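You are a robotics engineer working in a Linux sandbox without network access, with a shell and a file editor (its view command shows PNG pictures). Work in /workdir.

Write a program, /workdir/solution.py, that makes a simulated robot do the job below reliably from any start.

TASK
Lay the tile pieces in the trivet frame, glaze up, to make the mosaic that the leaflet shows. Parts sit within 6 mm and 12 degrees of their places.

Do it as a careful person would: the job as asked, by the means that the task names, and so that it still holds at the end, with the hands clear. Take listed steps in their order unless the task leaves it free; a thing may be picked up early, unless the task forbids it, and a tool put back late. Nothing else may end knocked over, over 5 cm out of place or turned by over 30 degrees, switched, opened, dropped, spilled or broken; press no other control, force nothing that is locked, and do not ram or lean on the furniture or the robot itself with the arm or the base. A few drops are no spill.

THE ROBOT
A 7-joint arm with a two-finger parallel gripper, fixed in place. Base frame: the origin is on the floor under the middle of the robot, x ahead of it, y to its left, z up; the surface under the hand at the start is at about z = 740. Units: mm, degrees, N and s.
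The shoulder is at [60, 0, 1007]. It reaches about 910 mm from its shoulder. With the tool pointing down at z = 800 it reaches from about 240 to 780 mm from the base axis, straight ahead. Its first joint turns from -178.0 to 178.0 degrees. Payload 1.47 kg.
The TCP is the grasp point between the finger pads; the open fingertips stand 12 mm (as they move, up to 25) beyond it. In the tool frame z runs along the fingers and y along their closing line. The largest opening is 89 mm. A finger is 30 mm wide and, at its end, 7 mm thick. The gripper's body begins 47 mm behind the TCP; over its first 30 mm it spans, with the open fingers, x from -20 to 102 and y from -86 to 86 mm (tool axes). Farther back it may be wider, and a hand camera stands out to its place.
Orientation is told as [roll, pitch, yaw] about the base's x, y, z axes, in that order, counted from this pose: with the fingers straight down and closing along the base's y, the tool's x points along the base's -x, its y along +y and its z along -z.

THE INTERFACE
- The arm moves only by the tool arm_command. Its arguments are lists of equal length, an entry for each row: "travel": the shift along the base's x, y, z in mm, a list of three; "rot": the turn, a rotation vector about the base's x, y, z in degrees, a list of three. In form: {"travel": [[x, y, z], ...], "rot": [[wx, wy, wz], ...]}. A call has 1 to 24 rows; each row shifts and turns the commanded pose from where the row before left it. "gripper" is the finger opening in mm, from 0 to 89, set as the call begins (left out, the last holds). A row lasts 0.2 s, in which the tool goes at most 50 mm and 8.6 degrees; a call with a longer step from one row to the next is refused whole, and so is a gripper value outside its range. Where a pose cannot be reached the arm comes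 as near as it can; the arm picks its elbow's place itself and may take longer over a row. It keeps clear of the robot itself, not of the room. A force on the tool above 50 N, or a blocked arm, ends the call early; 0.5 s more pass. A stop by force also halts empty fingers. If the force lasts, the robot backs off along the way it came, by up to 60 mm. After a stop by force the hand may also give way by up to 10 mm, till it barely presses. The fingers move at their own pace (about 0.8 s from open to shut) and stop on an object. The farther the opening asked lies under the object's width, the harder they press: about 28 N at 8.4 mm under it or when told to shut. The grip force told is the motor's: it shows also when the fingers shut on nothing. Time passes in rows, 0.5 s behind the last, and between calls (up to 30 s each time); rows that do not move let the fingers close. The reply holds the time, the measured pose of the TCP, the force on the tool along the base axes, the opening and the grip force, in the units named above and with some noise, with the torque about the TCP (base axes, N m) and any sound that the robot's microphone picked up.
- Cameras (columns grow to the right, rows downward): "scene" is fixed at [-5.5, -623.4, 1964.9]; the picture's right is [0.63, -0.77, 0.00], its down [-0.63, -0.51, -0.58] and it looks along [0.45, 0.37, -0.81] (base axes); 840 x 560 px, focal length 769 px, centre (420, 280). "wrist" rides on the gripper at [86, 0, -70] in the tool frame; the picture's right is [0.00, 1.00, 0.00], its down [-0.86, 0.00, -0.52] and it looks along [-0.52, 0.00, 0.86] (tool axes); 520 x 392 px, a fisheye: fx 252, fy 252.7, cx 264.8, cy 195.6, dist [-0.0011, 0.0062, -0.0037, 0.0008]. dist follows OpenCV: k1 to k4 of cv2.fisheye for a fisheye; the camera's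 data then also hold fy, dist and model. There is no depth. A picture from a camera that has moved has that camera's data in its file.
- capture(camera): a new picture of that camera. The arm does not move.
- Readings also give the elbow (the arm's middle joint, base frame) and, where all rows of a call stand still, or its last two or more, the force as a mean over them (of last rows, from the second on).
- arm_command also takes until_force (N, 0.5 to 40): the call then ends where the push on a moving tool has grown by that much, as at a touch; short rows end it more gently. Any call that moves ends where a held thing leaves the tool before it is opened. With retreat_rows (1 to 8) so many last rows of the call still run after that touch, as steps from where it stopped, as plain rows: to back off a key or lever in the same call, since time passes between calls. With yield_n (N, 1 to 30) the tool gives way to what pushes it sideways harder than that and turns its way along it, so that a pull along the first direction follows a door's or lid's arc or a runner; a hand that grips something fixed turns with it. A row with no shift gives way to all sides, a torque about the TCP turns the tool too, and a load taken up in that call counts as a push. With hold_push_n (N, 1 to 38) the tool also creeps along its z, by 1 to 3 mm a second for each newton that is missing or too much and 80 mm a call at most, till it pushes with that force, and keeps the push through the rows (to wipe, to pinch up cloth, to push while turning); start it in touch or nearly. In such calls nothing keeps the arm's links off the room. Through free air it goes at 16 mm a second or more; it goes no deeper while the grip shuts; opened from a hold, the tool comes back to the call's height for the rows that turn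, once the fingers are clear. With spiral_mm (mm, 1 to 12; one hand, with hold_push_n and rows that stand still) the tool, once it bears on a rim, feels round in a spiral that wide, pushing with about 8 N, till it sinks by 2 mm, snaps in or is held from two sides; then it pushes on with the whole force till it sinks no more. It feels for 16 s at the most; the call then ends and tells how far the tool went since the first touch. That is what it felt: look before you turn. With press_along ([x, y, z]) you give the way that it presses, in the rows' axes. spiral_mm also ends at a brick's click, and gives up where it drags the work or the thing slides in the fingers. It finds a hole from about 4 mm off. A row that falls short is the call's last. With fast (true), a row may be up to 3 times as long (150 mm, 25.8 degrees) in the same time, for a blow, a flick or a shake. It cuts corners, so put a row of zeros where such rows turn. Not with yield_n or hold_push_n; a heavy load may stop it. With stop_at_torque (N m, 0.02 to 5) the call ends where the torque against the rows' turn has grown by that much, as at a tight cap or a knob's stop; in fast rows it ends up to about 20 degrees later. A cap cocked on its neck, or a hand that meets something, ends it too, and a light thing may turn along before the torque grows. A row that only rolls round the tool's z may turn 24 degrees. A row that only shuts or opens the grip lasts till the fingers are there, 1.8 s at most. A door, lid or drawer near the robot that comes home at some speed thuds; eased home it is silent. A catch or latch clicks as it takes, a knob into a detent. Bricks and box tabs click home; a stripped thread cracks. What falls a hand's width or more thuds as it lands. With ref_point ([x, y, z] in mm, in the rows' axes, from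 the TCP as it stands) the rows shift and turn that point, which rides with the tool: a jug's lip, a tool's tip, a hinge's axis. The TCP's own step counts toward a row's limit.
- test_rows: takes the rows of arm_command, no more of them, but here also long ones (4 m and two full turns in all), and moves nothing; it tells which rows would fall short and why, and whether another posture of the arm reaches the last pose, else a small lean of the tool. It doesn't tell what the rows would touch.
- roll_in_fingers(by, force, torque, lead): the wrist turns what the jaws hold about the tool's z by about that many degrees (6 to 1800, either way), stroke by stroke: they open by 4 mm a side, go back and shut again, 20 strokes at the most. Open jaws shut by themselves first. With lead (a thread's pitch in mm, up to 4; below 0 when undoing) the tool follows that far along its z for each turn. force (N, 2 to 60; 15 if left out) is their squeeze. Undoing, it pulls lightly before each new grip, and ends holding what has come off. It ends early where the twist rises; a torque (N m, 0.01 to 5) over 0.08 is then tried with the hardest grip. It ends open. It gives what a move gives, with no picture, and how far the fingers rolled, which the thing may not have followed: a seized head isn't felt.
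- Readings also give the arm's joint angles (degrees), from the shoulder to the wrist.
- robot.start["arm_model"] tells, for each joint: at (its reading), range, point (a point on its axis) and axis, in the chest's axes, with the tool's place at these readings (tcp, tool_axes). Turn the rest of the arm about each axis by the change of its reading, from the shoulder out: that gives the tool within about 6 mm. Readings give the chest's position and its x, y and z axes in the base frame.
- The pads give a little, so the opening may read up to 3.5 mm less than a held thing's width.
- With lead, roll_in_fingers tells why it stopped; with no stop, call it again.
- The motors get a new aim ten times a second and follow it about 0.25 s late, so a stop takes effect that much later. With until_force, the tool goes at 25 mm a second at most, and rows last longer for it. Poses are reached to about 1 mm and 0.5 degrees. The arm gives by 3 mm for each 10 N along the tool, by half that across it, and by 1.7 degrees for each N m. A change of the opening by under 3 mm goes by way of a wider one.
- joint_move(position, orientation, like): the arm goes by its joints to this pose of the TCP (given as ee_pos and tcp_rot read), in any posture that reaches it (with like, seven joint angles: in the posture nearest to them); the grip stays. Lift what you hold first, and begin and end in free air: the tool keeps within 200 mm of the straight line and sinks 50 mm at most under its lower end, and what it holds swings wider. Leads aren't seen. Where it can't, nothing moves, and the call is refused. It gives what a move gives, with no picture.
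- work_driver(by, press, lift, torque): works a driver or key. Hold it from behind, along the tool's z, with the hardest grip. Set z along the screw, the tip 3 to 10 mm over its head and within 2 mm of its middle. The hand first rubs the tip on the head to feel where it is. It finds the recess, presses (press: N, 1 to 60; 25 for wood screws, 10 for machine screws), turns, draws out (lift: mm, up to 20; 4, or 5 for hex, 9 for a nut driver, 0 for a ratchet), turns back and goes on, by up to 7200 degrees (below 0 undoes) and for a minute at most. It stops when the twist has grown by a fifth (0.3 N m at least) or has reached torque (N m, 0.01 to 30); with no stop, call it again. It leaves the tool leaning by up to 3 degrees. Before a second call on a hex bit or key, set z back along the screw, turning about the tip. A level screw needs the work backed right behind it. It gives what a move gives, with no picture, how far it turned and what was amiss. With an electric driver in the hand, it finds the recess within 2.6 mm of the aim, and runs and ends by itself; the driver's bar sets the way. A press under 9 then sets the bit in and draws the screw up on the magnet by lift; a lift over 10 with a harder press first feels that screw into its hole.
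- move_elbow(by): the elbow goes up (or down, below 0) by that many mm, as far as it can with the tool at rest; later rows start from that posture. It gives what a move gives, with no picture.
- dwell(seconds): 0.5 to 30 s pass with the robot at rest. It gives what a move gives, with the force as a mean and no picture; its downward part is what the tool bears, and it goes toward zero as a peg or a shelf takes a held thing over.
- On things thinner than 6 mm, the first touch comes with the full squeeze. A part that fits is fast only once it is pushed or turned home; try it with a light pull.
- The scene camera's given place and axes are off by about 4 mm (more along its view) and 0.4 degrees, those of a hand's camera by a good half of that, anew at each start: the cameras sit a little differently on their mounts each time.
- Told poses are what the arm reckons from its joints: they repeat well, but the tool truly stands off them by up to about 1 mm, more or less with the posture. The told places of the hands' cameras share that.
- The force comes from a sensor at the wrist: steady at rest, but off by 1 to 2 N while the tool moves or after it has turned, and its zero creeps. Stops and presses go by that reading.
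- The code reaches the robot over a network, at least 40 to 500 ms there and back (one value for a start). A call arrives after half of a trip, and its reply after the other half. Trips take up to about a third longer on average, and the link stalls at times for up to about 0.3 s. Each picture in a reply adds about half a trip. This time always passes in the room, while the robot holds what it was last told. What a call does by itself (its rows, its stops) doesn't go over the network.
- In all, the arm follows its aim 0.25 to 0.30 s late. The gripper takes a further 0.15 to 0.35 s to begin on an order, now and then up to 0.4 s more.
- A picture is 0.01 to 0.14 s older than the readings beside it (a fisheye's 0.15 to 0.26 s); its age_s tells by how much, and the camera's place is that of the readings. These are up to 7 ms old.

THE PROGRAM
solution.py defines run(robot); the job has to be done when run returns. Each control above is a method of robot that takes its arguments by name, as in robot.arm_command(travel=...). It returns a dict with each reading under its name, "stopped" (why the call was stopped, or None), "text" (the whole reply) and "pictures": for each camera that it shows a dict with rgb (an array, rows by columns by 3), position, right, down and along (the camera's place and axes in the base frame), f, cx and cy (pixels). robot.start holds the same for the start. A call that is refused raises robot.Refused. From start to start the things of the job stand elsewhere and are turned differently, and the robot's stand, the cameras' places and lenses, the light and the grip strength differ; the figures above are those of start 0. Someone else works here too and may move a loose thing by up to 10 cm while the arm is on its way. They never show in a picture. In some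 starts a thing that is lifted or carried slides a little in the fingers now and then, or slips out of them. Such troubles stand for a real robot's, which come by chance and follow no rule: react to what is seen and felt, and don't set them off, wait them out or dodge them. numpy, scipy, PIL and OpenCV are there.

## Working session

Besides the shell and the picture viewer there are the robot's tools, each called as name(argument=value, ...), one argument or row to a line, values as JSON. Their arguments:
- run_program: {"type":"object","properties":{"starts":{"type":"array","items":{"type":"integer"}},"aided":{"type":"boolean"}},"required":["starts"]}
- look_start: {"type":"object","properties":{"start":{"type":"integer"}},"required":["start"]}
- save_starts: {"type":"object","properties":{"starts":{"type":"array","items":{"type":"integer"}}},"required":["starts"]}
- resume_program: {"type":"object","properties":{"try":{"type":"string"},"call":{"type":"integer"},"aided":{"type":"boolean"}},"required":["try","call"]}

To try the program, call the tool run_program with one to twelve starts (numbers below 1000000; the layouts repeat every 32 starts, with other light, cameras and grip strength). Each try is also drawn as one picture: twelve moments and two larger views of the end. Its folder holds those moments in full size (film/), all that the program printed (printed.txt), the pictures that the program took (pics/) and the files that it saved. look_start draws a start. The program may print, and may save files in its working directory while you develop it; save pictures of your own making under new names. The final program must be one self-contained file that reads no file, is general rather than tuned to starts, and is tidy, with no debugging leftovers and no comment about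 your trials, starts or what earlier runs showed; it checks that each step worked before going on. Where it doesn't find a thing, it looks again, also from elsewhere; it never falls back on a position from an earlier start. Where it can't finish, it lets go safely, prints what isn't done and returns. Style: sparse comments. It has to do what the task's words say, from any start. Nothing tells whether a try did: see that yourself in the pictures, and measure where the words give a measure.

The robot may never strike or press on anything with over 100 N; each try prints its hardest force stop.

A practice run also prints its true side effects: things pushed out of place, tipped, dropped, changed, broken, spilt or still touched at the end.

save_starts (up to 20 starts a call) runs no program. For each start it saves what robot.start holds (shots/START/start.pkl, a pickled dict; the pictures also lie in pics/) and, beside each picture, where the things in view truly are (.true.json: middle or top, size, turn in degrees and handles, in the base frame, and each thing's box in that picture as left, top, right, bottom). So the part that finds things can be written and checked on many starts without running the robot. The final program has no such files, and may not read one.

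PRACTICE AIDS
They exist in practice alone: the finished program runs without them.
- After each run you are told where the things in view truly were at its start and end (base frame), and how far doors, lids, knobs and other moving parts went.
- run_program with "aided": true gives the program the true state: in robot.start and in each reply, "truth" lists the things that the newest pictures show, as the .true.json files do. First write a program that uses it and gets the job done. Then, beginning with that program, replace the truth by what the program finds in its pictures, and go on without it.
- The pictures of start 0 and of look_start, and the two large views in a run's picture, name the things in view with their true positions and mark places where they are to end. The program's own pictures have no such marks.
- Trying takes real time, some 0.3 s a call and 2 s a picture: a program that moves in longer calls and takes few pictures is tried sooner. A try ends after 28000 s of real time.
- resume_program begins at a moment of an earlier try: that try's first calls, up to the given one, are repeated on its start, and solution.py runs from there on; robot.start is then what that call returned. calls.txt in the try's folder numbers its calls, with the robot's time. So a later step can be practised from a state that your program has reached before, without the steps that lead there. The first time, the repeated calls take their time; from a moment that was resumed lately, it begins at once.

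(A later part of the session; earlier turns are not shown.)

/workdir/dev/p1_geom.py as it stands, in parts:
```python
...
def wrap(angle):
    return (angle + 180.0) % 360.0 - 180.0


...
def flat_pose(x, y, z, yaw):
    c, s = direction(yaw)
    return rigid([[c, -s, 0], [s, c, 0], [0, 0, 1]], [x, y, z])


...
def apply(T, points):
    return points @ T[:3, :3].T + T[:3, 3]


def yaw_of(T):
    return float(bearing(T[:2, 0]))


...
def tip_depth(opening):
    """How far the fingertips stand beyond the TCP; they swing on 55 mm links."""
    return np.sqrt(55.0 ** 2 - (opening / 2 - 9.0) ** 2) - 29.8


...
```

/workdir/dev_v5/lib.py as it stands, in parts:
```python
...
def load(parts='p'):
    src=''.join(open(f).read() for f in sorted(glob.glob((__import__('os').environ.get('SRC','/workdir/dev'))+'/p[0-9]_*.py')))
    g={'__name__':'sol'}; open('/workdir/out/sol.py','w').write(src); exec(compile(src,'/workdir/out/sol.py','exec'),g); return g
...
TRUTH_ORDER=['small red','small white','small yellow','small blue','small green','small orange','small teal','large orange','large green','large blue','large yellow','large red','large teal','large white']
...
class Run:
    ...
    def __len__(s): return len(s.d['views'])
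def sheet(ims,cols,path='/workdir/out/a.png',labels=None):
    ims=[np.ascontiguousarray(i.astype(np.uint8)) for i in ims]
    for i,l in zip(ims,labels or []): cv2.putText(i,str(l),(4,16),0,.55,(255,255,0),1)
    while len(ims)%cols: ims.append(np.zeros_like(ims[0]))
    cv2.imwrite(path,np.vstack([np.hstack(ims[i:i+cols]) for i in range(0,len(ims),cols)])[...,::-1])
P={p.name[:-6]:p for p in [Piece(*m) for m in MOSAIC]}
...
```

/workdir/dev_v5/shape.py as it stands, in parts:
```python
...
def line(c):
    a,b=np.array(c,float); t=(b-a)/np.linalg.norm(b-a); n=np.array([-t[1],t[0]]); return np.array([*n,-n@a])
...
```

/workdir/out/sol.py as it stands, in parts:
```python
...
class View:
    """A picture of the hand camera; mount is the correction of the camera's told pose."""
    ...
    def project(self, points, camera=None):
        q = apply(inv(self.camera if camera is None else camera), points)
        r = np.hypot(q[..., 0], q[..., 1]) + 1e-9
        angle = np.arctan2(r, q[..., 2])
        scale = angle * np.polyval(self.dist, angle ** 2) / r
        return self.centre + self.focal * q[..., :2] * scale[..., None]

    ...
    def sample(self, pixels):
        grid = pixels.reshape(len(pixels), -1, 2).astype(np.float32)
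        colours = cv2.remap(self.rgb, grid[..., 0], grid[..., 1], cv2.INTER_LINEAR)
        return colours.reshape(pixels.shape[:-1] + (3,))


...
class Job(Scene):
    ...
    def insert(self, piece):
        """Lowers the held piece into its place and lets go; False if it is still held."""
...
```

run_program(
  starts=[20,21,22,23,24,25,26,27,28,29,30,31],
  aided=false,
)

```text
start 20: the program ran to its end; ended at 533 s after 341 calls; force stops 0; side effects: none; picture: runs/024_start20/film.png
truly, at the start (base frame, mm): trivet frame middle [625.0, 60.0, 749.0], turned -90.0 degrees; small tile piece middle [443.0, 94.0, 745.0], turned -51.0 degrees; small tile piece middle [297.0, -104.0, 745.0], turned 8.0 degrees; small tile piece middle [605.0, -126.0, 745.0], turned 179.0 degrees; small tile piece middle [758.0, 169.0, 745.0], turned 151.0 degrees; small tile piece middle [386.0, -27.0, 745.0], turned -73.0 degrees; small tile piece middle [458.0, 331.0, 745.0], turned 119.0 degrees; small tile piece middle [704.0, 378.0, 745.0], turned -40.0 degrees; large tile piece middle [477.0, 223.0, 745.0], turned -172.0 degrees; large tile piece middle [677.0, -336.0, 745.0], turned -160.0 degrees; large tile piece middle [686.0, -128.0, 745.0], turned 84.0 degrees; large tile piece middle [706.0, 282.0, 745.0], turned -35.0 degrees; large tile piece middle [781.0, 6.0, 745.0], turned -177.0 degrees; large tile piece middle [494.0, -30.0, 745.0], turned -26.0 degrees; large tile piece middle [514.0, -258.0, 745.0], turned -143.0 degrees; knurled valve nut middle [515.0, 475.0, 747.0], turned -90.0 degrees
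truly, at the end (base frame, mm): trivet frame middle [648.0, 10.0, 749.0], turned -90.0 degrees; small tile piece middle [700.0, -61.0, 757.0], turned -89.0 degrees; small tile piece middle [691.0, -27.0, 757.0], turned -90.0 degrees; small tile piece middle [687.0, 84.0, 757.0], turned -91.0 degrees; small tile piece middle [688.0, -2.0, 757.0], turned -90.0 degrees; small tile piece middle [600.0, 30.0, 757.0], turned -89.0 degrees; small tile piece middle [610.0, -59.0, 757.0], turned -89.0 degrees; small tile piece middle [644.0, 78.0, 757.0], turned -89.0 degrees; large tile piece middle [633.0, 23.0, 757.0], turned -89.0 degrees; large tile piece middle [698.0, 46.0, 757.0], turned -89.0 degrees; large tile piece middle [599.0, -22.0, 757.0], turned -88.0 degrees; large tile piece middle [641.0, -22.0, 757.0], turned -89.0 degrees; large tile piece middle [607.0, 75.0, 757.0], turned -89.0 degrees; large tile piece middle [663.0, -55.0, 757.0], turned -90.0 degrees; large tile piece middle [663.0, 39.0, 757.0], turned -89.0 degrees
14 of 14 pieces lie in their places.

start 21: the program ran to its end; ended at 605 s after 373 calls; force stops 0; side effects: none; picture: runs/024_start21/film.png
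truly, at the start (base frame, mm): trivet frame middle [594.0, 117.0, 749.0], turned -90.0 degrees; small tile piece middle [405.0, 263.0, 745.0], turned 85.0 degrees; small tile piece middle [442.0, -21.0, 745.0], turned -59.0 degrees; small tile piece middle [421.0, 72.0, 745.0], turned 34.0 degrees; small tile piece middle [742.0, 45.0, 745.0], turned 103.0 degrees; small tile piece middle [541.0, -91.0, 745.0], turned 157.0 degrees; small tile piece middle [596.0, 424.0, 745.0], turned 30.0 degrees; small tile piece middle [776.0, 274.0, 745.0], turned -19.0 degrees; large tile piece middle [604.0, 298.0, 745.0], turned -104.0 degrees; large tile piece middle [423.0, -103.0, 745.0], turned 162.0 degrees; large tile piece middle [840.0, -165.0, 745.0], turned -104.0 degrees; large tile piece middle [804.0, 415.0, 745.0], turned -57.0 degrees; large tile piece middle [695.0, 304.0, 745.0], turned -145.0 degrees; large tile piece middle [747.0, 146.0, 745.0], turned -102.0 degrees; large tile piece middle [586.0, -301.0, 745.0], turned 64.0 degrees
truly, at the end (base frame, mm): trivet frame middle [594.0, 117.0, 749.0], turned -90.0 degrees; small tile piece middle [645.0, 46.0, 757.0], turned -89.0 degrees; small tile piece middle [636.0, 81.0, 757.0], turned -89.0 degrees; small tile piece middle [635.0, 191.0, 757.0], turned -90.0 degrees; small tile piece middle [634.0, 107.0, 757.0], turned -90.0 degrees; small tile piece middle [547.0, 137.0, 757.0], turned -87.0 degrees; small tile piece middle [557.0, 47.0, 757.0], turned -89.0 degrees; small tile piece middle [591.0, 185.0, 757.0], turned -90.0 degrees; large tile piece middle [580.0, 132.0, 757.0], turned -90.0 degrees; large tile piece middle [644.0, 153.0, 757.0], turned -91.0 degrees; large tile piece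 middle [544.0, 85.0, 757.0], turned -89.0 degrees; large tile piece middle [586.0, 83.0, 757.0], turned -90.0 degrees; large tile piece middle [554.0, 183.0, 757.0], turned -91.0 degrees; large tile piece middle [607.0, 51.0, 757.0], turned -91.0 degrees; large tile piece middle [609.0, 145.0, 757.0], turned -90.0 degrees
14 of 14 pieces lie in their places.

start 22: the program ran to its end; ended at 476 s after 299 calls; force stops 0; side effects: none; picture: runs/024_start22/film.png
truly, at the start (base frame, mm): trivet frame middle [751.0, -65.0, 749.0], turned -96.0 degrees; small tile piece middle [571.0, 131.0, 745.0], turned 6.0 degrees; small tile piece middle [725.0, -280.0, 745.0], turned 105.0 degrees; small tile piece middle [562.0, -189.0, 745.0], turned 123.0 degrees; small tile piece middle [521.0, -50.0, 745.0], turned 119.0 degrees; small tile piece middle [626.0, 28.0, 745.0], turned 93.0 degrees; small tile piece middle [519.0, 200.0, 745.0], turned -77.0 degrees; small tile piece middle [748.0, 178.0, 745.0], turned -88.0 degrees; large tile piece middle [617.0, 246.0, 745.0], turned 143.0 degrees; large tile piece middle [470.0, -331.0, 745.0], turned 136.0 degrees; large tile piece middle [611.0, -54.0, 745.0], turned -179.0 degrees; large tile piece middle [635.0, 157.0, 745.0], turned 174.0 degrees; large tile piece middle [505.0, 63.0, 745.0], turned 94.0 degrees; large tile piece middle [723.0, -427.0, 745.0], turned 138.0 degrees; large tile piece middle [629.0, -363.0, 745.0], turned -160.0 degrees
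truly, at the end (base frame, mm): trivet frame middle [751.0, -65.0, 749.0], turned -96.0 degrees; small tile piece middle [795.0, -139.0, 757.0], turned -93.0 degrees; small tile piece middle [790.0, -106.0, 757.0], turned -96.0 degrees; small tile piece middle [798.0, 4.0, 757.0], turned -98.0 degrees; small tile piece middle [789.0, -79.0, 757.0], turned -97.0 degrees; small tile piece middle [704.0, -42.0, 757.0], turned -98.0 degrees; small tile piece middle [707.0, -130.0, 757.0], turned -94.0 degrees; small tile piece middle [754.0, 2.0, 757.0], turned -97.0 degrees; large tile piece middle [738.0, -50.0, 757.0], turned -97.0 degrees; large tile piece middle [804.0, -34.0, 757.0], turned -96.0 degrees; large tile piece middle [699.0, -93.0, 757.0], turned -94.0 degrees; large tile piece middle [740.0, -96.0, 757.0], turned -95.0 degrees; large tile piece middle [716.0, 6.0, 757.0], turned -94.0 degrees; large tile piece middle [758.0, -131.0, 757.0], turned -96.0 degrees; large tile piece middle [769.0, -38.0, 757.0], turned -95.0 degrees; knurled valve nut middle [565.0, 375.0, 747.0], turned -90.0 degrees
14 of 14 pieces lie in their places.

start 23: the program ran to its end; ended at 522 s after 300 calls; force stops 0; side effects: none; picture: runs/024_start23/film.png
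truly, at the start (base frame, mm): trivet frame middle [628.0, -45.0, 749.0], turned -92.0 degrees; small tile piece middle [410.0, 259.0, 745.0], turned 109.0 degrees; small tile piece middle [493.0, -159.0, 745.0], turned -137.0 degrees; small tile piece middle [474.0, -28.0, 745.0], turned 162.0 degrees; small tile piece middle [642.0, -263.0, 745.0], turned 79.0 degrees; small tile piece middle [397.0, -265.0, 745.0], turned -157.0 degrees; small tile piece middle [390.0, 3.0, 745.0], turned -81.0 degrees; small tile piece middle [757.0, -49.0, 745.0], turned 83.0 degrees; large tile piece middle [416.0, 155.0, 745.0], turned -93.0 degrees; large tile piece middle [516.0, -400.0, 745.0], turned -100.0 degrees; large tile piece middle [780.0, 123.0, 745.0], turned -59.0 degrees; large tile piece middle [686.0, 149.0, 745.0], turned 68.0 degrees; large tile piece middle [544.0, 144.0, 745.0], turned 164.0 degrees; large tile piece middle [640.0, -189.0, 745.0], turned -102.0 degrees; large tile piece middle [607.0, -370.0, 745.0], turned 30.0 degrees
truly, at the end (base frame, mm): trivet frame middle [628.0, -45.0, 749.0], turned -92.0 degrees; small tile piece middle [676.0, -118.0, 757.0], turned -92.0 degrees; small tile piece middle [669.0, -82.0, 757.0], turned -92.0 degrees; small tile piece middle [670.0, 27.0, 757.0], turned -93.0 degrees; small tile piece middle [666.0, -57.0, 757.0], turned -93.0 degrees; small tile piece middle [581.0, -24.0, 757.0], turned -90.0 degrees; small tile piece middle [590.0, -114.0, 757.0], turned -91.0 degrees; small tile piece middle [626.0, 23.0, 757.0], turned -93.0 degrees; large tile piece middle [615.0, -31.0, 757.0], turned -90.0 degrees; large tile piece middle [680.0, -13.0, 757.0], turned -92.0 degrees; large tile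 piece middle [577.0, -77.0, 757.0], turned -92.0 degrees; large tile piece middle [620.0, -77.0, 757.0], turned -91.0 degrees; large tile piece middle [589.0, 22.0, 757.0], turned -92.0 degrees; large tile piece middle [640.0, -111.0, 757.0], turned -92.0 degrees; large tile piece middle [644.0, -16.0, 757.0], turned -91.0 degrees; knurled valve nut middle [515.0, 375.0, 747.0], turned -90.0 degrees
14 of 14 pieces lie in their places.

start 24: the program ran to its end; ended at 547 s after 322 calls; force stops 0; side effects: none; picture: runs/024_start24/film.png
truly, at the start (base frame, mm): trivet frame middle [633.0, 104.0, 749.0], turned -87.0 degrees; small tile piece middle [389.0, 198.0, 745.0], turned 161.0 degrees; small tile piece middle [433.0, 78.0, 745.0], turned -137.0 degrees; small tile piece middle [620.0, -42.0, 745.0], turned 122.0 degrees; small tile piece middle [769.0, 86.0, 745.0], turned -136.0 degrees; small tile piece middle [409.0, -66.0, 745.0], turned 39.0 degrees; small tile piece middle [538.0, 428.0, 745.0], turned -20.0 degrees; small tile piece middle [492.0, 238.0, 745.0], turned -45.0 degrees; large tile piece middle [662.0, 396.0, 745.0], turned -118.0 degrees; large tile piece middle [777.0, -136.0, 745.0], turned -51.0 degrees; large tile piece middle [678.0, -123.0, 745.0], turned -34.0 degrees; large tile piece middle [826.0, 396.0, 745.0], turned -81.0 degrees; large tile piece middle [632.0, 298.0, 745.0], turned 159.0 degrees; large tile piece middle [405.0, -250.0, 745.0], turned 74.0 degrees; large tile piece middle [678.0, -256.0, 745.0], turned -100.0 degrees; knurled valve nut middle [515.0, 525.0, 747.0], turned -90.0 degrees
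truly, at the end (base frame, mm): trivet frame middle [633.0, 104.0, 749.0], turned -87.0 degrees; small tile piece middle [687.0, 37.0, 757.0], turned -87.0 degrees; small tile piece middle [677.0, 70.0, 757.0], turned -88.0 degrees; small tile piece middle [667.0, 180.0, 757.0], turned -88.0 degrees; small tile piece middle [672.0, 95.0, 757.0], turned -87.0 degrees; small tile piece middle [582.0, 121.0, 757.0], turned -87.0 degrees; small tile piece middle [599.0, 32.0, 757.0], turned -86.0 degrees; small tile piece middle [624.0, 171.0, 757.0], turned -87.0 degrees; large tile piece middle [618.0, 117.0, 757.0], turned -85.0 degrees; large tile piece middle [680.0, 144.0, 757.0], turned -88.0 degrees; large tile piece middle [584.0, 68.0, 757.0], turned -87.0 degrees; large tile piece middle [627.0, 72.0, 757.0], turned -86.0 degrees; large tile piece middle [587.0, 168.0, 757.0], turned -87.0 degrees; large tile piece middle [650.0, 39.0, 757.0], turned -85.0 degrees; large tile piece middle [646.0, 133.0, 757.0], turned -87.0 degrees
14 of 14 pieces lie in their places.

start 25: the program ran to its end; ended at 445 s after 300 calls; force stops 0; side effects: none; picture: runs/024_start25/film.png
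truly, at the start (base frame, mm): trivet frame middle [486.0, 64.0, 749.0], turned -2.0 degrees; small tile piece middle [550.0, 218.0, 745.0], turned 6.0 degrees; small tile piece middle [656.0, -262.0, 745.0], turned 147.0 degrees; small tile piece middle [442.0, -65.0, 745.0], turned 56.0 degrees; small tile piece middle [758.0, 332.0, 745.0], turned -72.0 degrees; small tile piece middle [664.0, 72.0, 745.0], turned 74.0 degrees; small tile piece middle [468.0, 205.0, 745.0], turned 11.0 degrees; small tile piece middle [387.0, 313.0, 745.0], turned -164.0 degrees; large tile piece middle [745.0, 51.0, 745.0], turned -59.0 degrees; large tile piece middle [325.0, -63.0, 745.0], turned 164.0 degrees; large tile piece middle [764.0, -51.0, 745.0], turned -89.0 degrees; large tile piece middle [547.0, 359.0, 745.0], turned -86.0 degrees; large tile piece middle [630.0, 298.0, 745.0], turned -136.0 degrees; large tile piece middle [634.0, -17.0, 745.0], turned -169.0 degrees; large tile piece middle [639.0, -162.0, 745.0], turned 13.0 degrees
truly, at the end (base frame, mm): trivet frame middle [486.0, 64.0, 749.0], turned -2.0 degrees; small tile piece middle [412.0, 15.0, 757.0], turned 178.0 degrees; small tile piece middle [448.0, 22.0, 757.0], turned 178.0 degrees; small tile piece middle [559.0, 22.0, 757.0], turned 177.0 degrees; small tile piece middle [471.0, 25.0, 757.0], turned 178.0 degrees; small tile piece middle [506.0, 111.0, 757.0], turned 179.0 degrees; small tile piece middle [418.0, 104.0, 757.0], turned 179.0 degrees; small tile piece middle [552.0, 65.0, 757.0], turned 178.0 degrees; large tile piece middle [499.0, 79.0, 757.0], turned 178.0 degrees; large tile piece middle [518.0, 11.0, 757.0], turned 178.0 degrees; large tile piece middle [454.0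, 113.0, 757.0], turned 180.0 degrees; large tile piece middle [454.0, 72.0, 757.0], turned 179.0 degrees; large tile piece middle [553.0, 102.0, 757.0], turned 176.0 degrees; large tile piece middle [420.0, 52.0, 757.0], turned 179.0 degrees; large tile piece middle [513.0, 48.0, 757.0], turned 179.0 degrees
14 of 14 pieces lie in their places.

start 26: the program ran to its end; ended at 472 s after 317 calls; force stops 0; side effects: none; picture: runs/024_start26/film.png
truly, at the start (base frame, mm): trivet frame middle [592.0, 84.0, 749.0], turned -177.0 degrees; small tile piece middle [731.0, 297.0, 745.0], turned 12.0 degrees; small tile piece middle [535.0, -82.0, 745.0], turned -174.0 degrees; small tile piece middle [744.0, 7.0, 745.0], turned 25.0 degrees; small tile piece middle [738.0, 377.0, 745.0], turned -173.0 degrees; small tile piece middle [722.0, -163.0, 745.0], turned 125.0 degrees; small tile piece middle [522.0, 223.0, 745.0], turned -112.0 degrees; small tile piece middle [434.0, 124.0, 745.0], turned 121.0 degrees; large tile piece middle [460.0, 311.0, 745.0], turned -123.0 degrees; large tile piece middle [577.0, -242.0, 745.0], turned 66.0 degrees; large tile piece middle [635.0, -57.0, 745.0], turned 72.0 degrees; large tile piece middle [608.0, 329.0, 745.0], turned -35.0 degrees; large tile piece middle [655.0, 228.0, 745.0], turned 143.0 degrees; large tile piece middle [708.0, -288.0, 745.0], turned 30.0 degrees; large tile piece middle [604.0, -348.0, 745.0], turned -129.0 degrees
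truly, at the end (base frame, mm): trivet frame middle [592.0, 84.0, 749.0], turned -177.0 degrees; small tile piece middle [524.0, 29.0, 757.0], turned -177.0 degrees; small tile piece middle [556.0, 41.0, 757.0], turned -178.0 degrees; small tile piece middle [667.0, 51.0, 757.0], turned -179.0 degrees; small tile piece middle [584.0, 44.0, 757.0], turned -177.0 degrees; small tile piece middle [609.0, 134.0, 757.0], turned -178.0 degrees; small tile piece middle [520.0, 118.0, 757.0], turned -176.0 degrees; small tile piece middle [658.0, 92.0, 757.0], turned -178.0 degrees; large tile piece middle [603.0, 98.0, 757.0], turned -178.0 degrees; large tile piece middle [631.0, 36.0, 757.0], turned -177.0 degrees; large tile piece middle [557.0, 133.0, 757.0], turned -177.0 degrees; large tile piece middle [559.0, 91.0, 757.0], turned -176.0 degrees; large tile piece middle [655.0, 131.0, 757.0], turned -177.0 degrees; large tile piece middle [527.0, 67.0, 757.0], turned -179.0 degrees; large tile piece middle [620.0, 70.0, 757.0], turned -177.0 degrees
14 of 14 pieces lie in their places.

start 27: the program ran to its end; ended at 591 s after 332 calls; force stops 0; side effects: none; picture: runs/024_start27/film.png
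truly, at the start (base frame, mm): trivet frame middle [677.0, 93.0, 749.0], turned -138.0 degrees; small tile piece middle [500.0, 106.0, 745.0], turned 179.0 degrees; small tile piece middle [631.0, -223.0, 745.0], turned 115.0 degrees; small tile piece middle [705.0, -112.0, 745.0], turned -115.0 degrees; small tile piece middle [766.0, 301.0, 745.0], turned 177.0 degrees; small tile piece middle [506.0, 188.0, 745.0], turned 70.0 degrees; small tile piece middle [386.0, 354.0, 745.0], turned -98.0 degrees; small tile piece middle [586.0, 321.0, 745.0], turned 173.0 degrees; large tile piece middle [807.0, 406.0, 745.0], turned -153.0 degrees; large tile piece middle [550.0, -170.0, 745.0], turned -52.0 degrees; large tile piece middle [718.0, -290.0, 745.0], turned 138.0 degrees; large tile piece middle [655.0, 416.0, 745.0], turned -147.0 degrees; large tile piece middle [480.0, 368.0, 745.0], turned 58.0 degrees; large tile piece middle [384.0, 103.0, 745.0], turned 4.0 degrees; large tile piece middle [391.0, -193.0, 745.0], turned 80.0 degrees
truly, at the end (base frame, mm): trivet frame middle [677.0, 93.0, 749.0], turned -138.0 degrees; small tile piece middle [659.0, 8.0, 757.0], turned -138.0 degrees; small tile piece middle [677.0, 39.0, 757.0], turned -138.0 degrees; small tile piece middle [757.0, 113.0, 757.0], turned -139.0 degrees; small tile piece middle [696.0, 57.0, 757.0], turned -138.0 degrees; small tile piece middle [658.0, 141.0, 757.0], turned -137.0 degrees; small tile piece middle [601.0, 73.0, 757.0], turned -136.0 degrees; small tile piece middle [725.0, 142.0, 757.0], turned -137.0 degrees; large tile piece middle [677.0, 113.0, 757.0], turned -138.0 degrees; large tile piece middle [738.0, 80.0, 757.0], turned -137.0 degrees; large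 tile piece middle [619.0, 108.0, 757.0], turned -138.0 degrees; large tile piece middle [647.0, 77.0, 757.0], turned -137.0 degrees; large tile piece middle [696.0, 169.0, 757.0], turned -139.0 degrees; large tile piece middle [637.0, 39.0, 757.0], turned -137.0 degrees; large tile piece middle [708.0, 100.0, 757.0], turned -137.0 degrees
14 of 14 pieces lie in their places.

start 28: the program ran to its end; ended at 550 s after 328 calls; force stops 0; side effects: none; picture: runs/024_start28/film.png
truly, at the start (base frame, mm): trivet frame middle [587.0, -58.0, 749.0], turned -76.0 degrees; small tile piece middle [594.0, 137.0, 745.0], turned 19.0 degrees; small tile piece middle [564.0, -221.0, 745.0], turned 63.0 degrees; small tile piece middle [531.0, -305.0, 745.0], turned 40.0 degrees; small tile piece middle [776.0, 166.0, 745.0], turned -158.0 degrees; small tile piece middle [731.0, -356.0, 745.0], turned 59.0 degrees; small tile piece middle [450.0, 117.0, 745.0], turned -165.0 degrees; small tile piece middle [673.0, 133.0, 745.0], turned -55.0 degrees; large tile piece middle [593.0, 316.0, 745.0], turned -102.0 degrees; large tile piece middle [468.0, -211.0, 745.0], turned 9.0 degrees; large tile piece middle [746.0, -211.0, 745.0], turned -179.0 degrees; large tile piece middle [783.0, 353.0, 745.0], turned -93.0 degrees; large tile piece middle [487.0, 260.0, 745.0], turned 5.0 degrees; large tile piece middle [755.0, -68.0, 745.0], turned -9.0 degrees; large tile piece middle [403.0, -28.0, 745.0], turned 135.0 degrees
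truly, at the end (base frame, mm): trivet frame middle [587.0, -58.0, 749.0], turned -76.0 degrees; small tile piece middle [654.0, -115.0, 757.0], turned -74.0 degrees; small tile piece middle [638.0, -82.0, 757.0], turned -76.0 degrees; small tile piece middle [606.0, 23.0, 757.0], turned -77.0 degrees; small tile piece middle [626.0, -59.0, 757.0], turned -77.0 degrees; small tile piece middle [535.0, -50.0, 757.0], turned -75.0 degrees; small tile piece middle [567.0, -135.0, 757.0], turned -75.0 degrees; small tile piece middle [566.0, 7.0, 757.0], turned -77.0 degrees; large tile piece middle [569.0, -48.0, 757.0], turned -75.0 degrees; large tile piece middle [627.0, -12.0, 757.0], turned -75.0 degrees; large tile piece middle [547.0, -102.0, 757.0], turned -76.0 degrees; large tile piece middle [587.0, -91.0, 757.0], turned -76.0 degrees; large tile piece middle [529.0, -4.0, 757.0], turned -75.0 degrees; large tile piece middle [616.0, -118.0, 757.0], turned -76.0 degrees; large tile piece middle [593.0, -27.0, 757.0], turned -75.0 degrees
14 of 14 pieces lie in their places.

start 29: the program ran to its end; ended at 435 s after 286 calls; force stops 0; side effects: none; picture: runs/024_start29/film.png
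truly, at the start (base frame, mm): trivet frame middle [601.0, 145.0, 749.0], turned -95.0 degrees; small tile piece middle [750.0, 414.0, 745.0], turned -120.0 degrees; small tile piece middle [424.0, 113.0, 745.0], turned 65.0 degrees; small tile piece middle [756.0, -84.0, 745.0], turned -158.0 degrees; small tile piece middle [672.0, 464.0, 745.0], turned 132.0 degrees; small tile piece middle [519.0, -117.0, 745.0], turned -21.0 degrees; small tile piece middle [552.0, 441.0, 745.0], turned 84.0 degrees; small tile piece middle [656.0, 323.0, 745.0], turned -101.0 degrees; large tile piece middle [417.0, 256.0, 745.0], turned -64.0 degrees; large tile piece middle [585.0, -17.0, 745.0], turned 154.0 degrees; large tile piece middle [745.0, 171.0, 745.0], turned 160.0 degrees; large tile piece middle [441.0, 435.0, 745.0], turned 154.0 degrees; large tile piece middle [748.0, 56.0, 745.0], turned -81.0 degrees; large tile piece middle [378.0, -2.0, 745.0], turned -164.0 degrees; large tile piece middle [549.0, -206.0, 745.0], turned 45.0 degrees
truly, at the end (base frame, mm): trivet frame middle [601.0, 145.0, 749.0], turned -95.0 degrees; small tile piece middle [646.0, 70.0, 757.0], turned -96.0 degrees; small tile piece middle [639.0, 105.0, 757.0], turned -95.0 degrees; small tile piece middle [647.0, 213.0, 757.0], turned -97.0 degrees; small tile piece middle [639.0, 129.0, 757.0], turned -95.0 degrees; small tile piece middle [555.0, 168.0, 757.0], turned -94.0 degrees; small tile piece middle [557.0, 79.0, 757.0], turned -93.0 degrees; small tile piece middle [603.0, 213.0, 757.0], turned -94.0 degrees; large tile piece middle [588.0, 161.0, 757.0], turned -94.0 degrees; large tile piece middle [655.0, 175.0, 757.0], turned -95.0 degrees; large tile piece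 middle [548.0, 117.0, 757.0], turned -96.0 degrees; large tile piece middle [591.0, 113.0, 757.0], turned -96.0 degrees; large tile piece middle [567.0, 214.0, 757.0], turned -95.0 degrees; large tile piece middle [608.0, 77.0, 757.0], turned -95.0 degrees; large tile piece middle [619.0, 171.0, 757.0], turned -94.0 degrees
14 of 14 pieces lie in their places.

start 30: the program ran to its end; ended at 544 s after 331 calls; force stops 0; side effects: none; picture: runs/024_start30/film.png
truly, at the start (base frame, mm): trivet frame middle [628.0, 40.0, 749.0], turned -176.0 degrees; small tile piece middle [825.0, 345.0, 745.0], turned 27.0 degrees; small tile piece middle [752.0, -100.0, 745.0], turned -52.0 degrees; small tile piece middle [434.0, -52.0, 745.0], turned 161.0 degrees; small tile piece middle [784.0, 181.0, 745.0], turned -177.0 degrees; small tile piece middle [449.0, -169.0, 745.0], turned -106.0 degrees; small tile piece middle [452.0, 37.0, 745.0], turned 172.0 degrees; small tile piece middle [441.0, 165.0, 745.0], turned 124.0 degrees; large tile piece middle [571.0, 302.0, 745.0], turned 6.0 degrees; large tile piece middle [581.0, -311.0, 745.0], turned 35.0 degrees; large tile piece middle [620.0, -202.0, 745.0], turned -56.0 degrees; large tile piece middle [487.0, 312.0, 745.0], turned -149.0 degrees; large tile piece middle [566.0, 218.0, 745.0], turned -171.0 degrees; large tile piece middle [467.0, -262.0, 745.0], turned 75.0 degrees; large tile piece middle [800.0, -262.0, 745.0], turned -61.0 degrees
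truly, at the end (base frame, mm): trivet frame middle [628.0, 40.0, 749.0], turned -176.0 degrees; small tile piece middle [560.0, -15.0, 757.0], turned -176.0 degrees; small tile piece middle [595.0, -3.0, 757.0], turned -178.0 degrees; small tile piece middle [703.0, 6.0, 757.0], turned -177.0 degrees; small tile piece middle [621.0, 1.0, 757.0], turned -176.0 degrees; small tile piece middle [644.0, 90.0, 757.0], turned -175.0 degrees; small tile piece middle [556.0, 74.0, 757.0], turned -175.0 degrees; small tile piece middle [696.0, 48.0, 757.0], turned -176.0 degrees; large tile piece middle [640.0, 55.0, 757.0], turned -175.0 degrees; large tile piece middle [668.0, -7.0, 757.0], turned -177.0 degrees; large tile piece middle [593.0, 88.0, 757.0], turned -175.0 degrees; large tile piece middle [594.0, 46.0, 757.0], turned -176.0 degrees; large tile piece middle [690.0, 87.0, 757.0], turned -176.0 degrees; large tile piece middle [563.0, 23.0, 757.0], turned -175.0 degrees; large tile piece middle [659.0, 27.0, 757.0], turned -176.0 degrees
14 of 14 pieces lie in their places.

start 31: the program ran to its end; ended at 453 s after 301 calls; force stops 0; side effects: none; picture: runs/024_start31/film.png
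truly, at the start (base frame, mm): trivet frame middle [627.0, -47.0, 749.0], turned -89.0 degrees; small tile piece middle [486.0, 145.0, 745.0], turned -53.0 degrees; small tile piece middle [476.0, -315.0, 745.0], turned -8.0 degrees; small tile piece middle [788.0, -132.0, 745.0], turned 161.0 degrees; small tile piece middle [770.0, 229.0, 745.0], turned -171.0 degrees; small tile piece middle [667.0, -273.0, 745.0], turned -107.0 degrees; small tile piece middle [769.0, 35.0, 745.0], turned -120.0 degrees; small tile piece middle [502.0, 63.0, 745.0], turned 179.0 degrees; large tile piece middle [731.0, 122.0, 745.0], turned 58.0 degrees; large tile piece middle [550.0, -214.0, 745.0], turned -27.0 degrees; large tile piece middle [442.0, -66.0, 745.0], turned -148.0 degrees; large tile piece middle [542.0, 258.0, 745.0], turned -86.0 degrees; large tile piece middle [639.0, 147.0, 745.0], turned 17.0 degrees; large tile piece middle [729.0, -380.0, 745.0], turned -146.0 degrees; large tile piece middle [577.0, -430.0, 745.0], turned 133.0 degrees
truly, at the end (base frame, mm): trivet frame middle [627.0, -47.0, 749.0], turned -89.0 degrees; small tile piece middle [680.0, -118.0, 757.0], turned -89.0 degrees; small tile piece middle [671.0, -83.0, 757.0], turned -89.0 degrees; small tile piece middle [664.0, 27.0, 757.0], turned -89.0 degrees; small tile piece middle [667.0, -57.0, 757.0], turned -89.0 degrees; small tile piece middle [579.0, -31.0, 757.0], turned -88.0 degrees; small tile piece middle [591.0, -119.0, 757.0], turned -87.0 degrees; small tile piece middle [621.0, 20.0, 757.0], turned -88.0 degrees; large tile piece middle [613.0, -34.0, 757.0], turned -88.0 degrees; large tile piece middle [678.0, -9.0, 757.0], turned -89.0 degrees; large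 tile piece middle [579.0, -82.0, 757.0], turned -88.0 degrees; large tile piece middle [621.0, -79.0, 757.0], turned -88.0 degrees; large tile piece middle [584.0, 18.0, 757.0], turned -88.0 degrees; large tile piece middle [645.0, -113.0, 757.0], turned -89.0 degrees; large tile piece middle [642.0, -19.0, 757.0], turned -87.0 degrees; knurled valve nut middle [515.0, 375.0, 747.0], turned -90.0 degrees
14 of 14 pieces lie in their places.
```

```bash
cd /workdir && cat > /tmp/m.py <<'E'
import sys; sys.path.insert(0,'/workdir/dev')
from lib import *
D={20:"648 10 -90;700 -61 -89;691 -27 -90;687 84 -91;688 -2 -90;600 30 -89;610 -59 -89;644 78 -89;633 23 -89;698 46 -89;599 -22 -88;641 -22 -89;607 75 -89;663 -55 -90;663 39 -89",
21:"594 117 -90;645 46 -89;636 81 -89;635 191 -90;634 107 -90;547 137 -87;557 47 -89;591 185 -90;580 132 -90;644 153 -91;544 85 -89;586 83 -90;554 183 -91;607 51 -91;609 145 -90",
22:"751 -65 -96;795 -139 -93;790 -106 -96;798 4 -98;789 -79 -97;704 -42 -98;707 -130 -94;754 2 -97;738 -50 -97;804 -34 -96;699 -93 -94;740 -96 -95;716 6 -94;758 -131 -96;769 -38 -95",
23:"628 -45 -92;676 -118 -92;669 -82 -92;670 27 -93;666 -57 -93;581 -24 -90;590 -114 -91;626 23 -93;615 -31 -90;680 -13 -92;577 -77 -92;620 -77 -91;589 22 -92;640 -111 -92;644 -16 -91",
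24:"633 104 -87;687 37 -87;677 70 -88;667 180 -88;672 95 -87;582 121 -87;599 32 -86;624 171 -87;618 117 -85;680 144 -88;584 68 -87;627 72 -86;587 168 -87;650 39 -85;646 133 -87",
25:"486 64 -2;412 15 178;448 22 178;559 22 177;471 25 178;506 111 179;418 104 179;552 65 178;499 79 178;518 11 178;454 113 180;454 72 179;553 102 176;420 52 179;513 48 179",
26:"592 84 -177;524 29 -177;556 41 -178;667 51 -179;584 44 -177;609 134 -178;520 118 -176;658 92 -178;603 98 -178;631 36 -177;557 133 -177;559 91 -176;655 131 -177;527 67 -179;620 70 -177",
27:"677 93 -138;659 8 -138;677 39 -138;757 113 -139;696 57 -138;658 141 -137;601 73 -136;725 142 -137;677 113 -138;738 80 -137;619 108 -138;647 77 -137;696 169 -139;637 39 -137;708 100 -137",
28:"587 -58 -76;654 -115 -74;638 -82 -76;606 23 -77;626 -59 -77;535 -50 -75;567 -135 -75;566 7 -77;569 -48 -75;627 -12 -75;547 -102 -76;587 -91 -76;529 -4 -75;616 -118 -76;593 -27 -75",
29:"601 145 -95;646 70 -96;639 105 -95;647 213 -97;639 129 -95;555 168 -94;557 79 -93;603 213 -94;588 161 -94;655 175 -95;548 117 -96;591 113 -96;567 214 -95;608 77 -95;619 171 -94",
30:"628 40 -176;560 -15 -176;595 -3 -178;703 6 -177;621 1 -176;644 90 -175;556 74 -175;696 48 -176;640 55 -175;668 -7 -177;593 88 -175;594 46 -176;690 87 -176;563 23 -175;659 27 -176",
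31:"627 -47 -89;680 -118 -89;671 -83 -89;664 27 -89;667 -57 -89;579 -31 -88;591 -119 -87;621 20 -88;613 -34 -88;678 -9 -89;579 -82 -88;621 -79 -88;584 18 -88;645 -113 -89;642 -19 -87"}
for s,t in D.items():
    A=np.array([[float(x) for x in e.split()] for e in t.split(';')]); f=A[0]; flip=abs(wrap(A[1,2]-f[2]))>90
    F=flat_pose(f[0],f[1],0,f[2]+180*flip); d=[];y=[]
    for n,a in zip(TRUTH_ORDER,A[1:]):
        p=P[n]; b=(p.outline.min(0)+p.outline.max(0))/2+p.place[:2,3]
        d.append(np.linalg.norm(apply(F,np.r_[b,0][None])[0,:2]-a[:2])); y.append(abs(wrap(a[2]-yaw_of(F))))
    print(s,'half-turn' if flip else '         ','max %.1f mm %.0f deg'%(max(d),max(y)))
E
python /tmp/m.py; head -5 runs/024_start20/calls.txt | cut -c1-220; for s in $(seq 20 31); do echo $s $(grep -c 'left the tool' runs/024_start$s/calls.txt) $(grep -ci 'thud' runs/024_start$s/calls.txt); done; ls runs/024_start20/film; python - <<'E'
import cv2,numpy as np
ims=[]
for s in range(20,32):
    im=cv2.imread(sorted(__import__('glob').glob(f'/workdir/runs/024_start{s}/film/*'))[11]); 
    h,w=im.shape[:2]; im=im[int(.02*h):int(.78*h),int(.25*w):int(.82*w)]; im=cv2.resize(im,(470,420)); cv2.putText(im,str(s),(5,22),0,.8,(0,255,255),2); ims.append(im)
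cv2.imwrite('/workdir/out/a.png',np.vstack([np.hstack(ims[i:i+4]) for i in (0,4,8)]))
E
```

```text
20           max 2.3 mm 2 deg
21           max 3.2 mm 3 deg
22           max 2.3 mm 3 deg
23           max 2.9 mm 2 deg
24           max 2.2 mm 2 deg
25 half-turn max 3.0 mm 2 deg
26           max 2.9 mm 2 deg
27           max 2.5 mm 2 deg
28           max 2.1 mm 2 deg
29           max 2.3 mm 2 deg
30           max 2.2 mm 2 deg
31           max 3.3 mm 2 deg
1 1.0 s move_elbow
2 5.6 s arm_command
3 5.7 s capture
4 7.7 s arm_command
5 7.8 s capture
20 0 0
21 0 0
22 0 0
23 0 0
24 0 0
25 0 0
26 0 0
27 0 0
28 0 0
29 0 0
30 0 0
31 0 0
00_0s.png
01_31s.png
02_56s.png
03_79s.png
04_109s.png
05_135s.png
06_183s.png
07_231s.png
08_288s.png
09_359s.png
10_448s.png
11_533s.png
```

View /workdir/out/a.png

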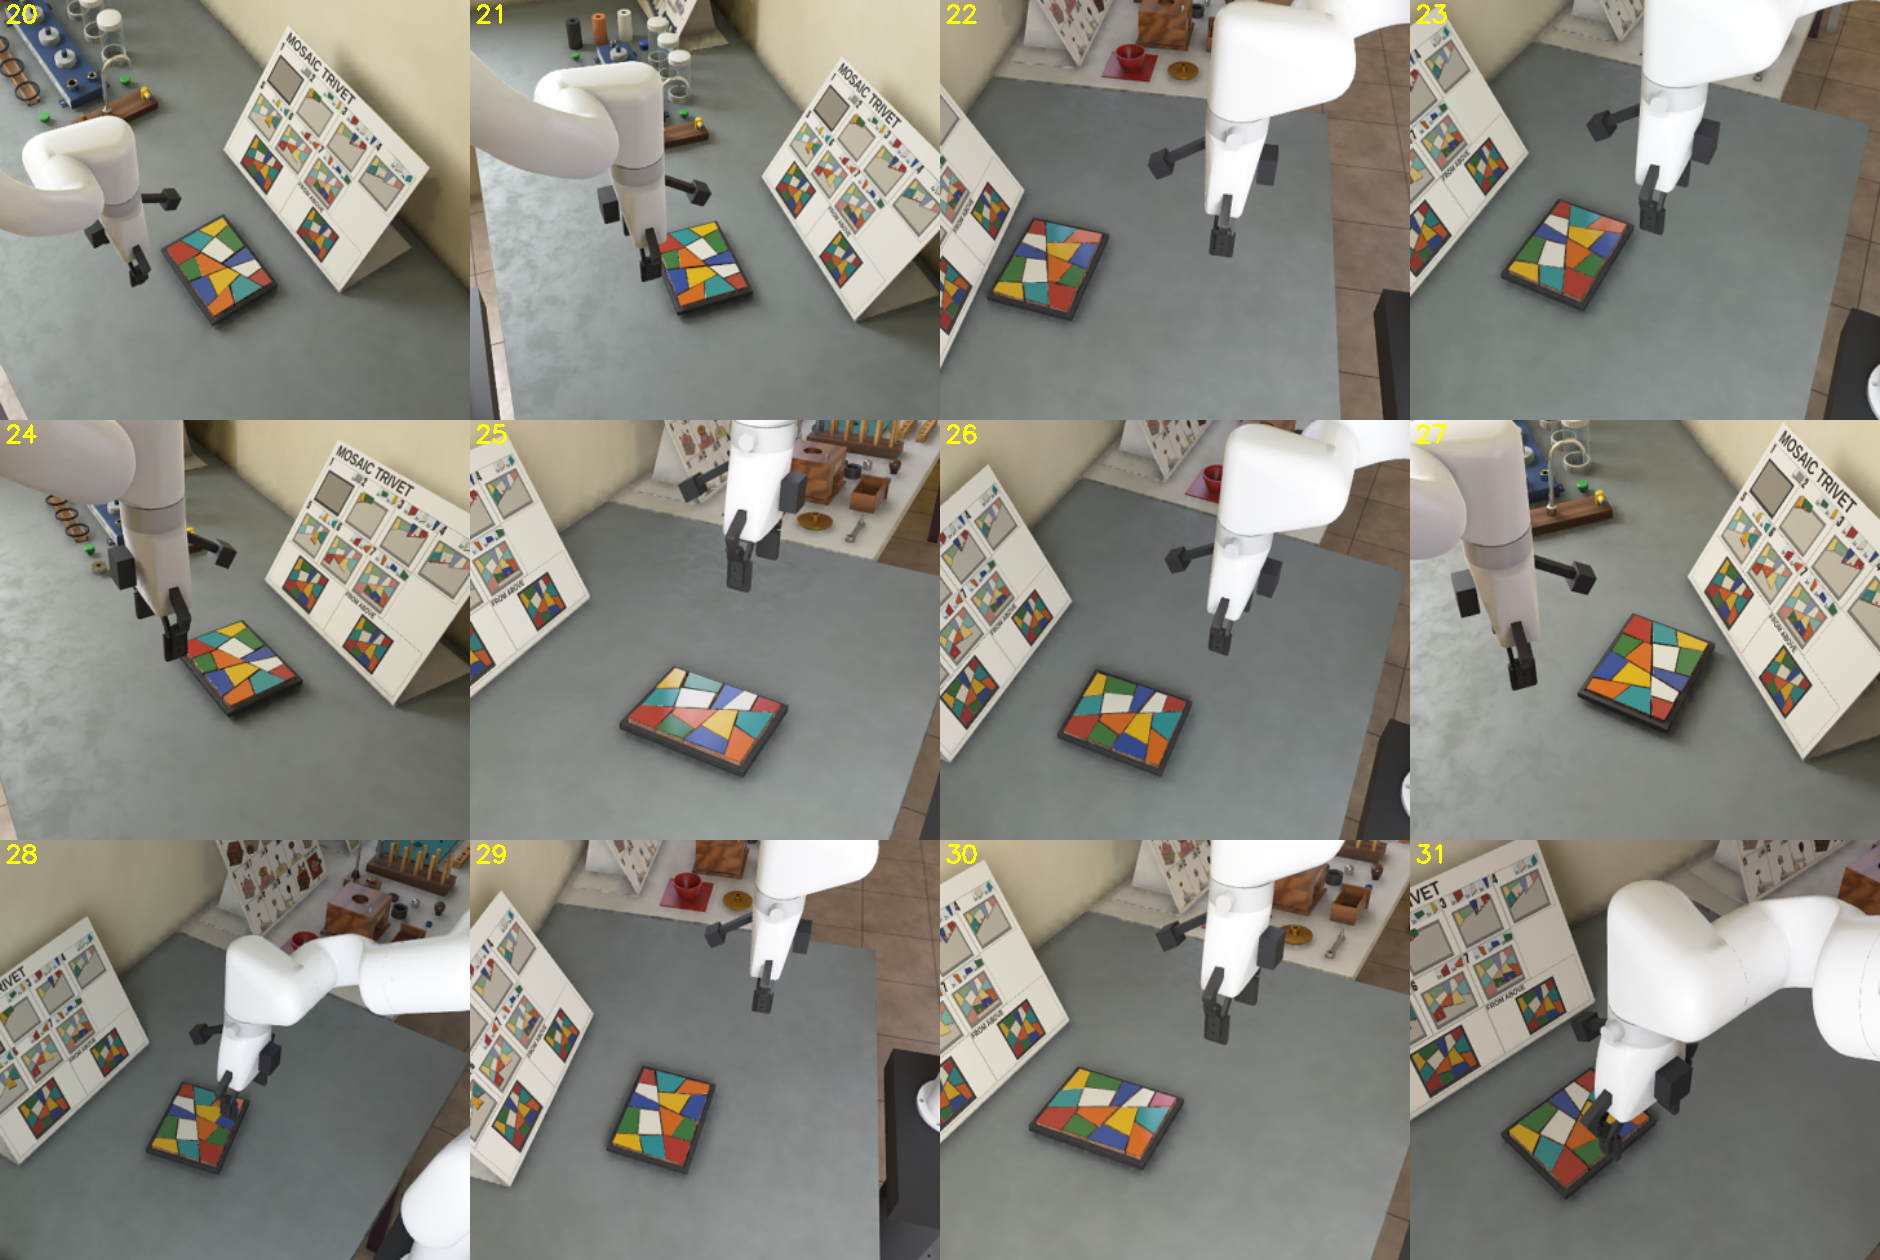

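```bash
cd /workdir && ls runs/024_start20 runs/024_start20/pics | head -24; ls runs/024_start20/pics | wc -l; cat runs/024_start20/pics/$(ls runs/024_start20/pics | grep json | sed -n 14p); echo; awk '{$1="";$2="";$3=""; print}' runs/024_start2[0-9]/calls.txt | sort | uniq -c; for s in $(seq 20 31); do echo -n "$s:$(grep -c capture runs/024_start$s/calls.txt) "; done
```

```text
runs/024_start20:
calls.txt
film
film.png
pics
printed.txt
solution.py

runs/024_start20/pics:
000_scene.json
000_scene.png
000_wrist.json
000_wrist.png
004_wrist.json
004_wrist.png
006_wrist.json
006_wrist.png
008_wrist.json
008_wrist.png
011_wrist.json
011_wrist.png
013_wrist.json
013_wrist.png
016_wrist.json
196
{"position": [688.7, 319.0, 1061.3], "right": [0.4523, -0.8919, 0.0019], "down": [-0.8904, -0.4514, 0.0592], "along": [-0.0519, -0.0285, -0.9982], "f": 252.0, "cx": 264.8, "cy": 195.6, "fy": 252.7, "dist": [-0.0011, 0.0062, -0.0037, 0.0008], "model": "fisheye", "age_s": 0.198}
   2233    arm_command
    882    capture
     83    move_elbow
20:96 21:98 22:84 23:84 24:88 25:83 26:88 27:91 28:88 29:82 30:89 31:86 
```

```bash
cd /workdir && cat > /tmp/n.py <<'E'
import sys; sys.path.insert(0,'/workdir/dev')
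from lib import *
c2t=Run('022_start33').arm.camera_to_tool
def seq(folder):
    out=[]; prev=None
    for f in sorted(glob.glob(folder+'/pics/*_wrist.json'))[1:]:
        p=json.load(open(f)); p['rgb']=cv2.imread(f[:-4]+'png')[...,::-1]
        v=View(p,np.eye(4),c2t,89.); t=v.tool[:3,3]; n=int(f.split('/')[-1][:3])
        # is the left finger where a fully open one would be, or is there one further in?
        prof=[v.sample(v.project(apply(v.tool,np.array([[15,s*(w/2+3.5),tip_depth(w)-6] for s in (-1,1)])))).max()/v.white.mean() for w in range(26,90,3)]
        w=26+3*int(np.argmin(np.convolve(np.minimum(prof,.7),[.25,.5,.25],'same')[1:])+1)
        out.append((n,t,w))
    return out
for s in range(20,32):
    o=seq(f'/workdir/runs/024_start{s}'); line=''
    for i,(n,t,w) in enumerate(o):
        pt=o[i-1][1]; d=np.linalg.norm(t[:2]-pt[:2]); dz=t[2]-pt[2]
        if t[2]>940: c='S'
        elif d<9 and -29<dz<-11 and w<80: c='L'
        elif line[-1:] in 'LO' and w<76 and t[2]<808 and abs(w-o[i-1][2])<10: c='O'
        elif line[-1:]=='O' and d<8 and dz>5: c='R'
        else: c='.'
        line+=c
    print(s,line.replace('.LOR.','#'))
E
python /tmp/n.py
```

```text
20 SSSSSSS...SSSSSSS....LOO.###.LOO.#.L###..#####..
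21 SSSSSSS...#....L..###.LOO.#...#.L####.L#.L##..
22 SSSSSSS...###.L####.LOO.##.L...###..
23 SSSSSSS....LOO.#.LOO.#.LOO.####..#####..
24 SSSSSSS....L.........L..................#................#..........#.L.....
25 SSSSSSS....LOOO.#############..
26 SSSSSSS...#......LO#####.L...#####...#..
27 SSSSSSS...##.LOO.......L...######.L#..###..
28 SSSSSSS...####..###.L.LOO.#####.L#..
29 SSSSSSS...##.L....LOO.##########..
30 SSSSSSS.....LOO.#.L##.LOO.####....#####..
31 SSSSSSS...####.LOO.##....LOO.#.LOOR.####..
```

```bash
cd /workdir && cmp solution.py final_v1.py && echo same && wc -l solution.py && ls runs | tail -20 && ls runs/024_start21 && cat runs/024_start21/printed.txt | head -40 && cat /tmp/n.py
```

```text
same
1911 solution.py
022_start46
022_start47
022_start49
022_start51
023_start13
023_start35
023_start36
023_start47
024_start20
024_start21
024_start22
024_start23
024_start24
024_start25
024_start26
024_start27
024_start28
024_start29
024_start30
024_start31
calls.txt
film
film.png
pics
printed.txt
solution.py
14 of 14 pieces lie in their places.
import sys; sys.path.insert(0,'/workdir/dev')
from lib import *
c2t=Run('022_start33').arm.camera_to_tool
def seq(folder):
    out=[]; prev=None
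    for f in sorted(glob.glob(folder+'/pics/*_wrist.json'))[1:]:
        p=json.load(open(f)); p['rgb']=cv2.imread(f[:-4]+'png')[...,::-1]
        v=View(p,np.eye(4),c2t,89.); t=v.tool[:3,3]; n=int(f.split('/')[-1][:3])
        # is the left finger where a fully open one would be, or is there one further in?
        prof=[v.sample(v.project(apply(v.tool,np.array([[15,s*(w/2+3.5),tip_depth(w)-6] for s in (-1,1)])))).max()/v.white.mean() for w in range(26,90,3)]
        w=26+3*int(np.argmin(np.convolve(np.minimum(prof,.7),[.25,.5,.25],'same')[1:])+1)
        out.append((n,t,w))
    return out
for s in range(20,32):
    o=seq(f'/workdir/runs/024_start{s}'); line=''
    for i,(n,t,w) in enumerate(o):
        pt=o[i-1][1]; d=np.linalg.norm(t[:2]-pt[:2]); dz=t[2]-pt[2]
        if t[2]>940: c='S'
        elif d<9 and -29<dz<-11 and w<80: c='L'
        elif line[-1:] in 'LO' and w<76 and t[2]<808 and abs(w-o[i-1][2])<10: c='O'
        elif line[-1:]=='O' and d<8 and dz>5: c='R'
        else: c='.'
        line+=c
    print(s,line.replace('.LOR.','#'))
```

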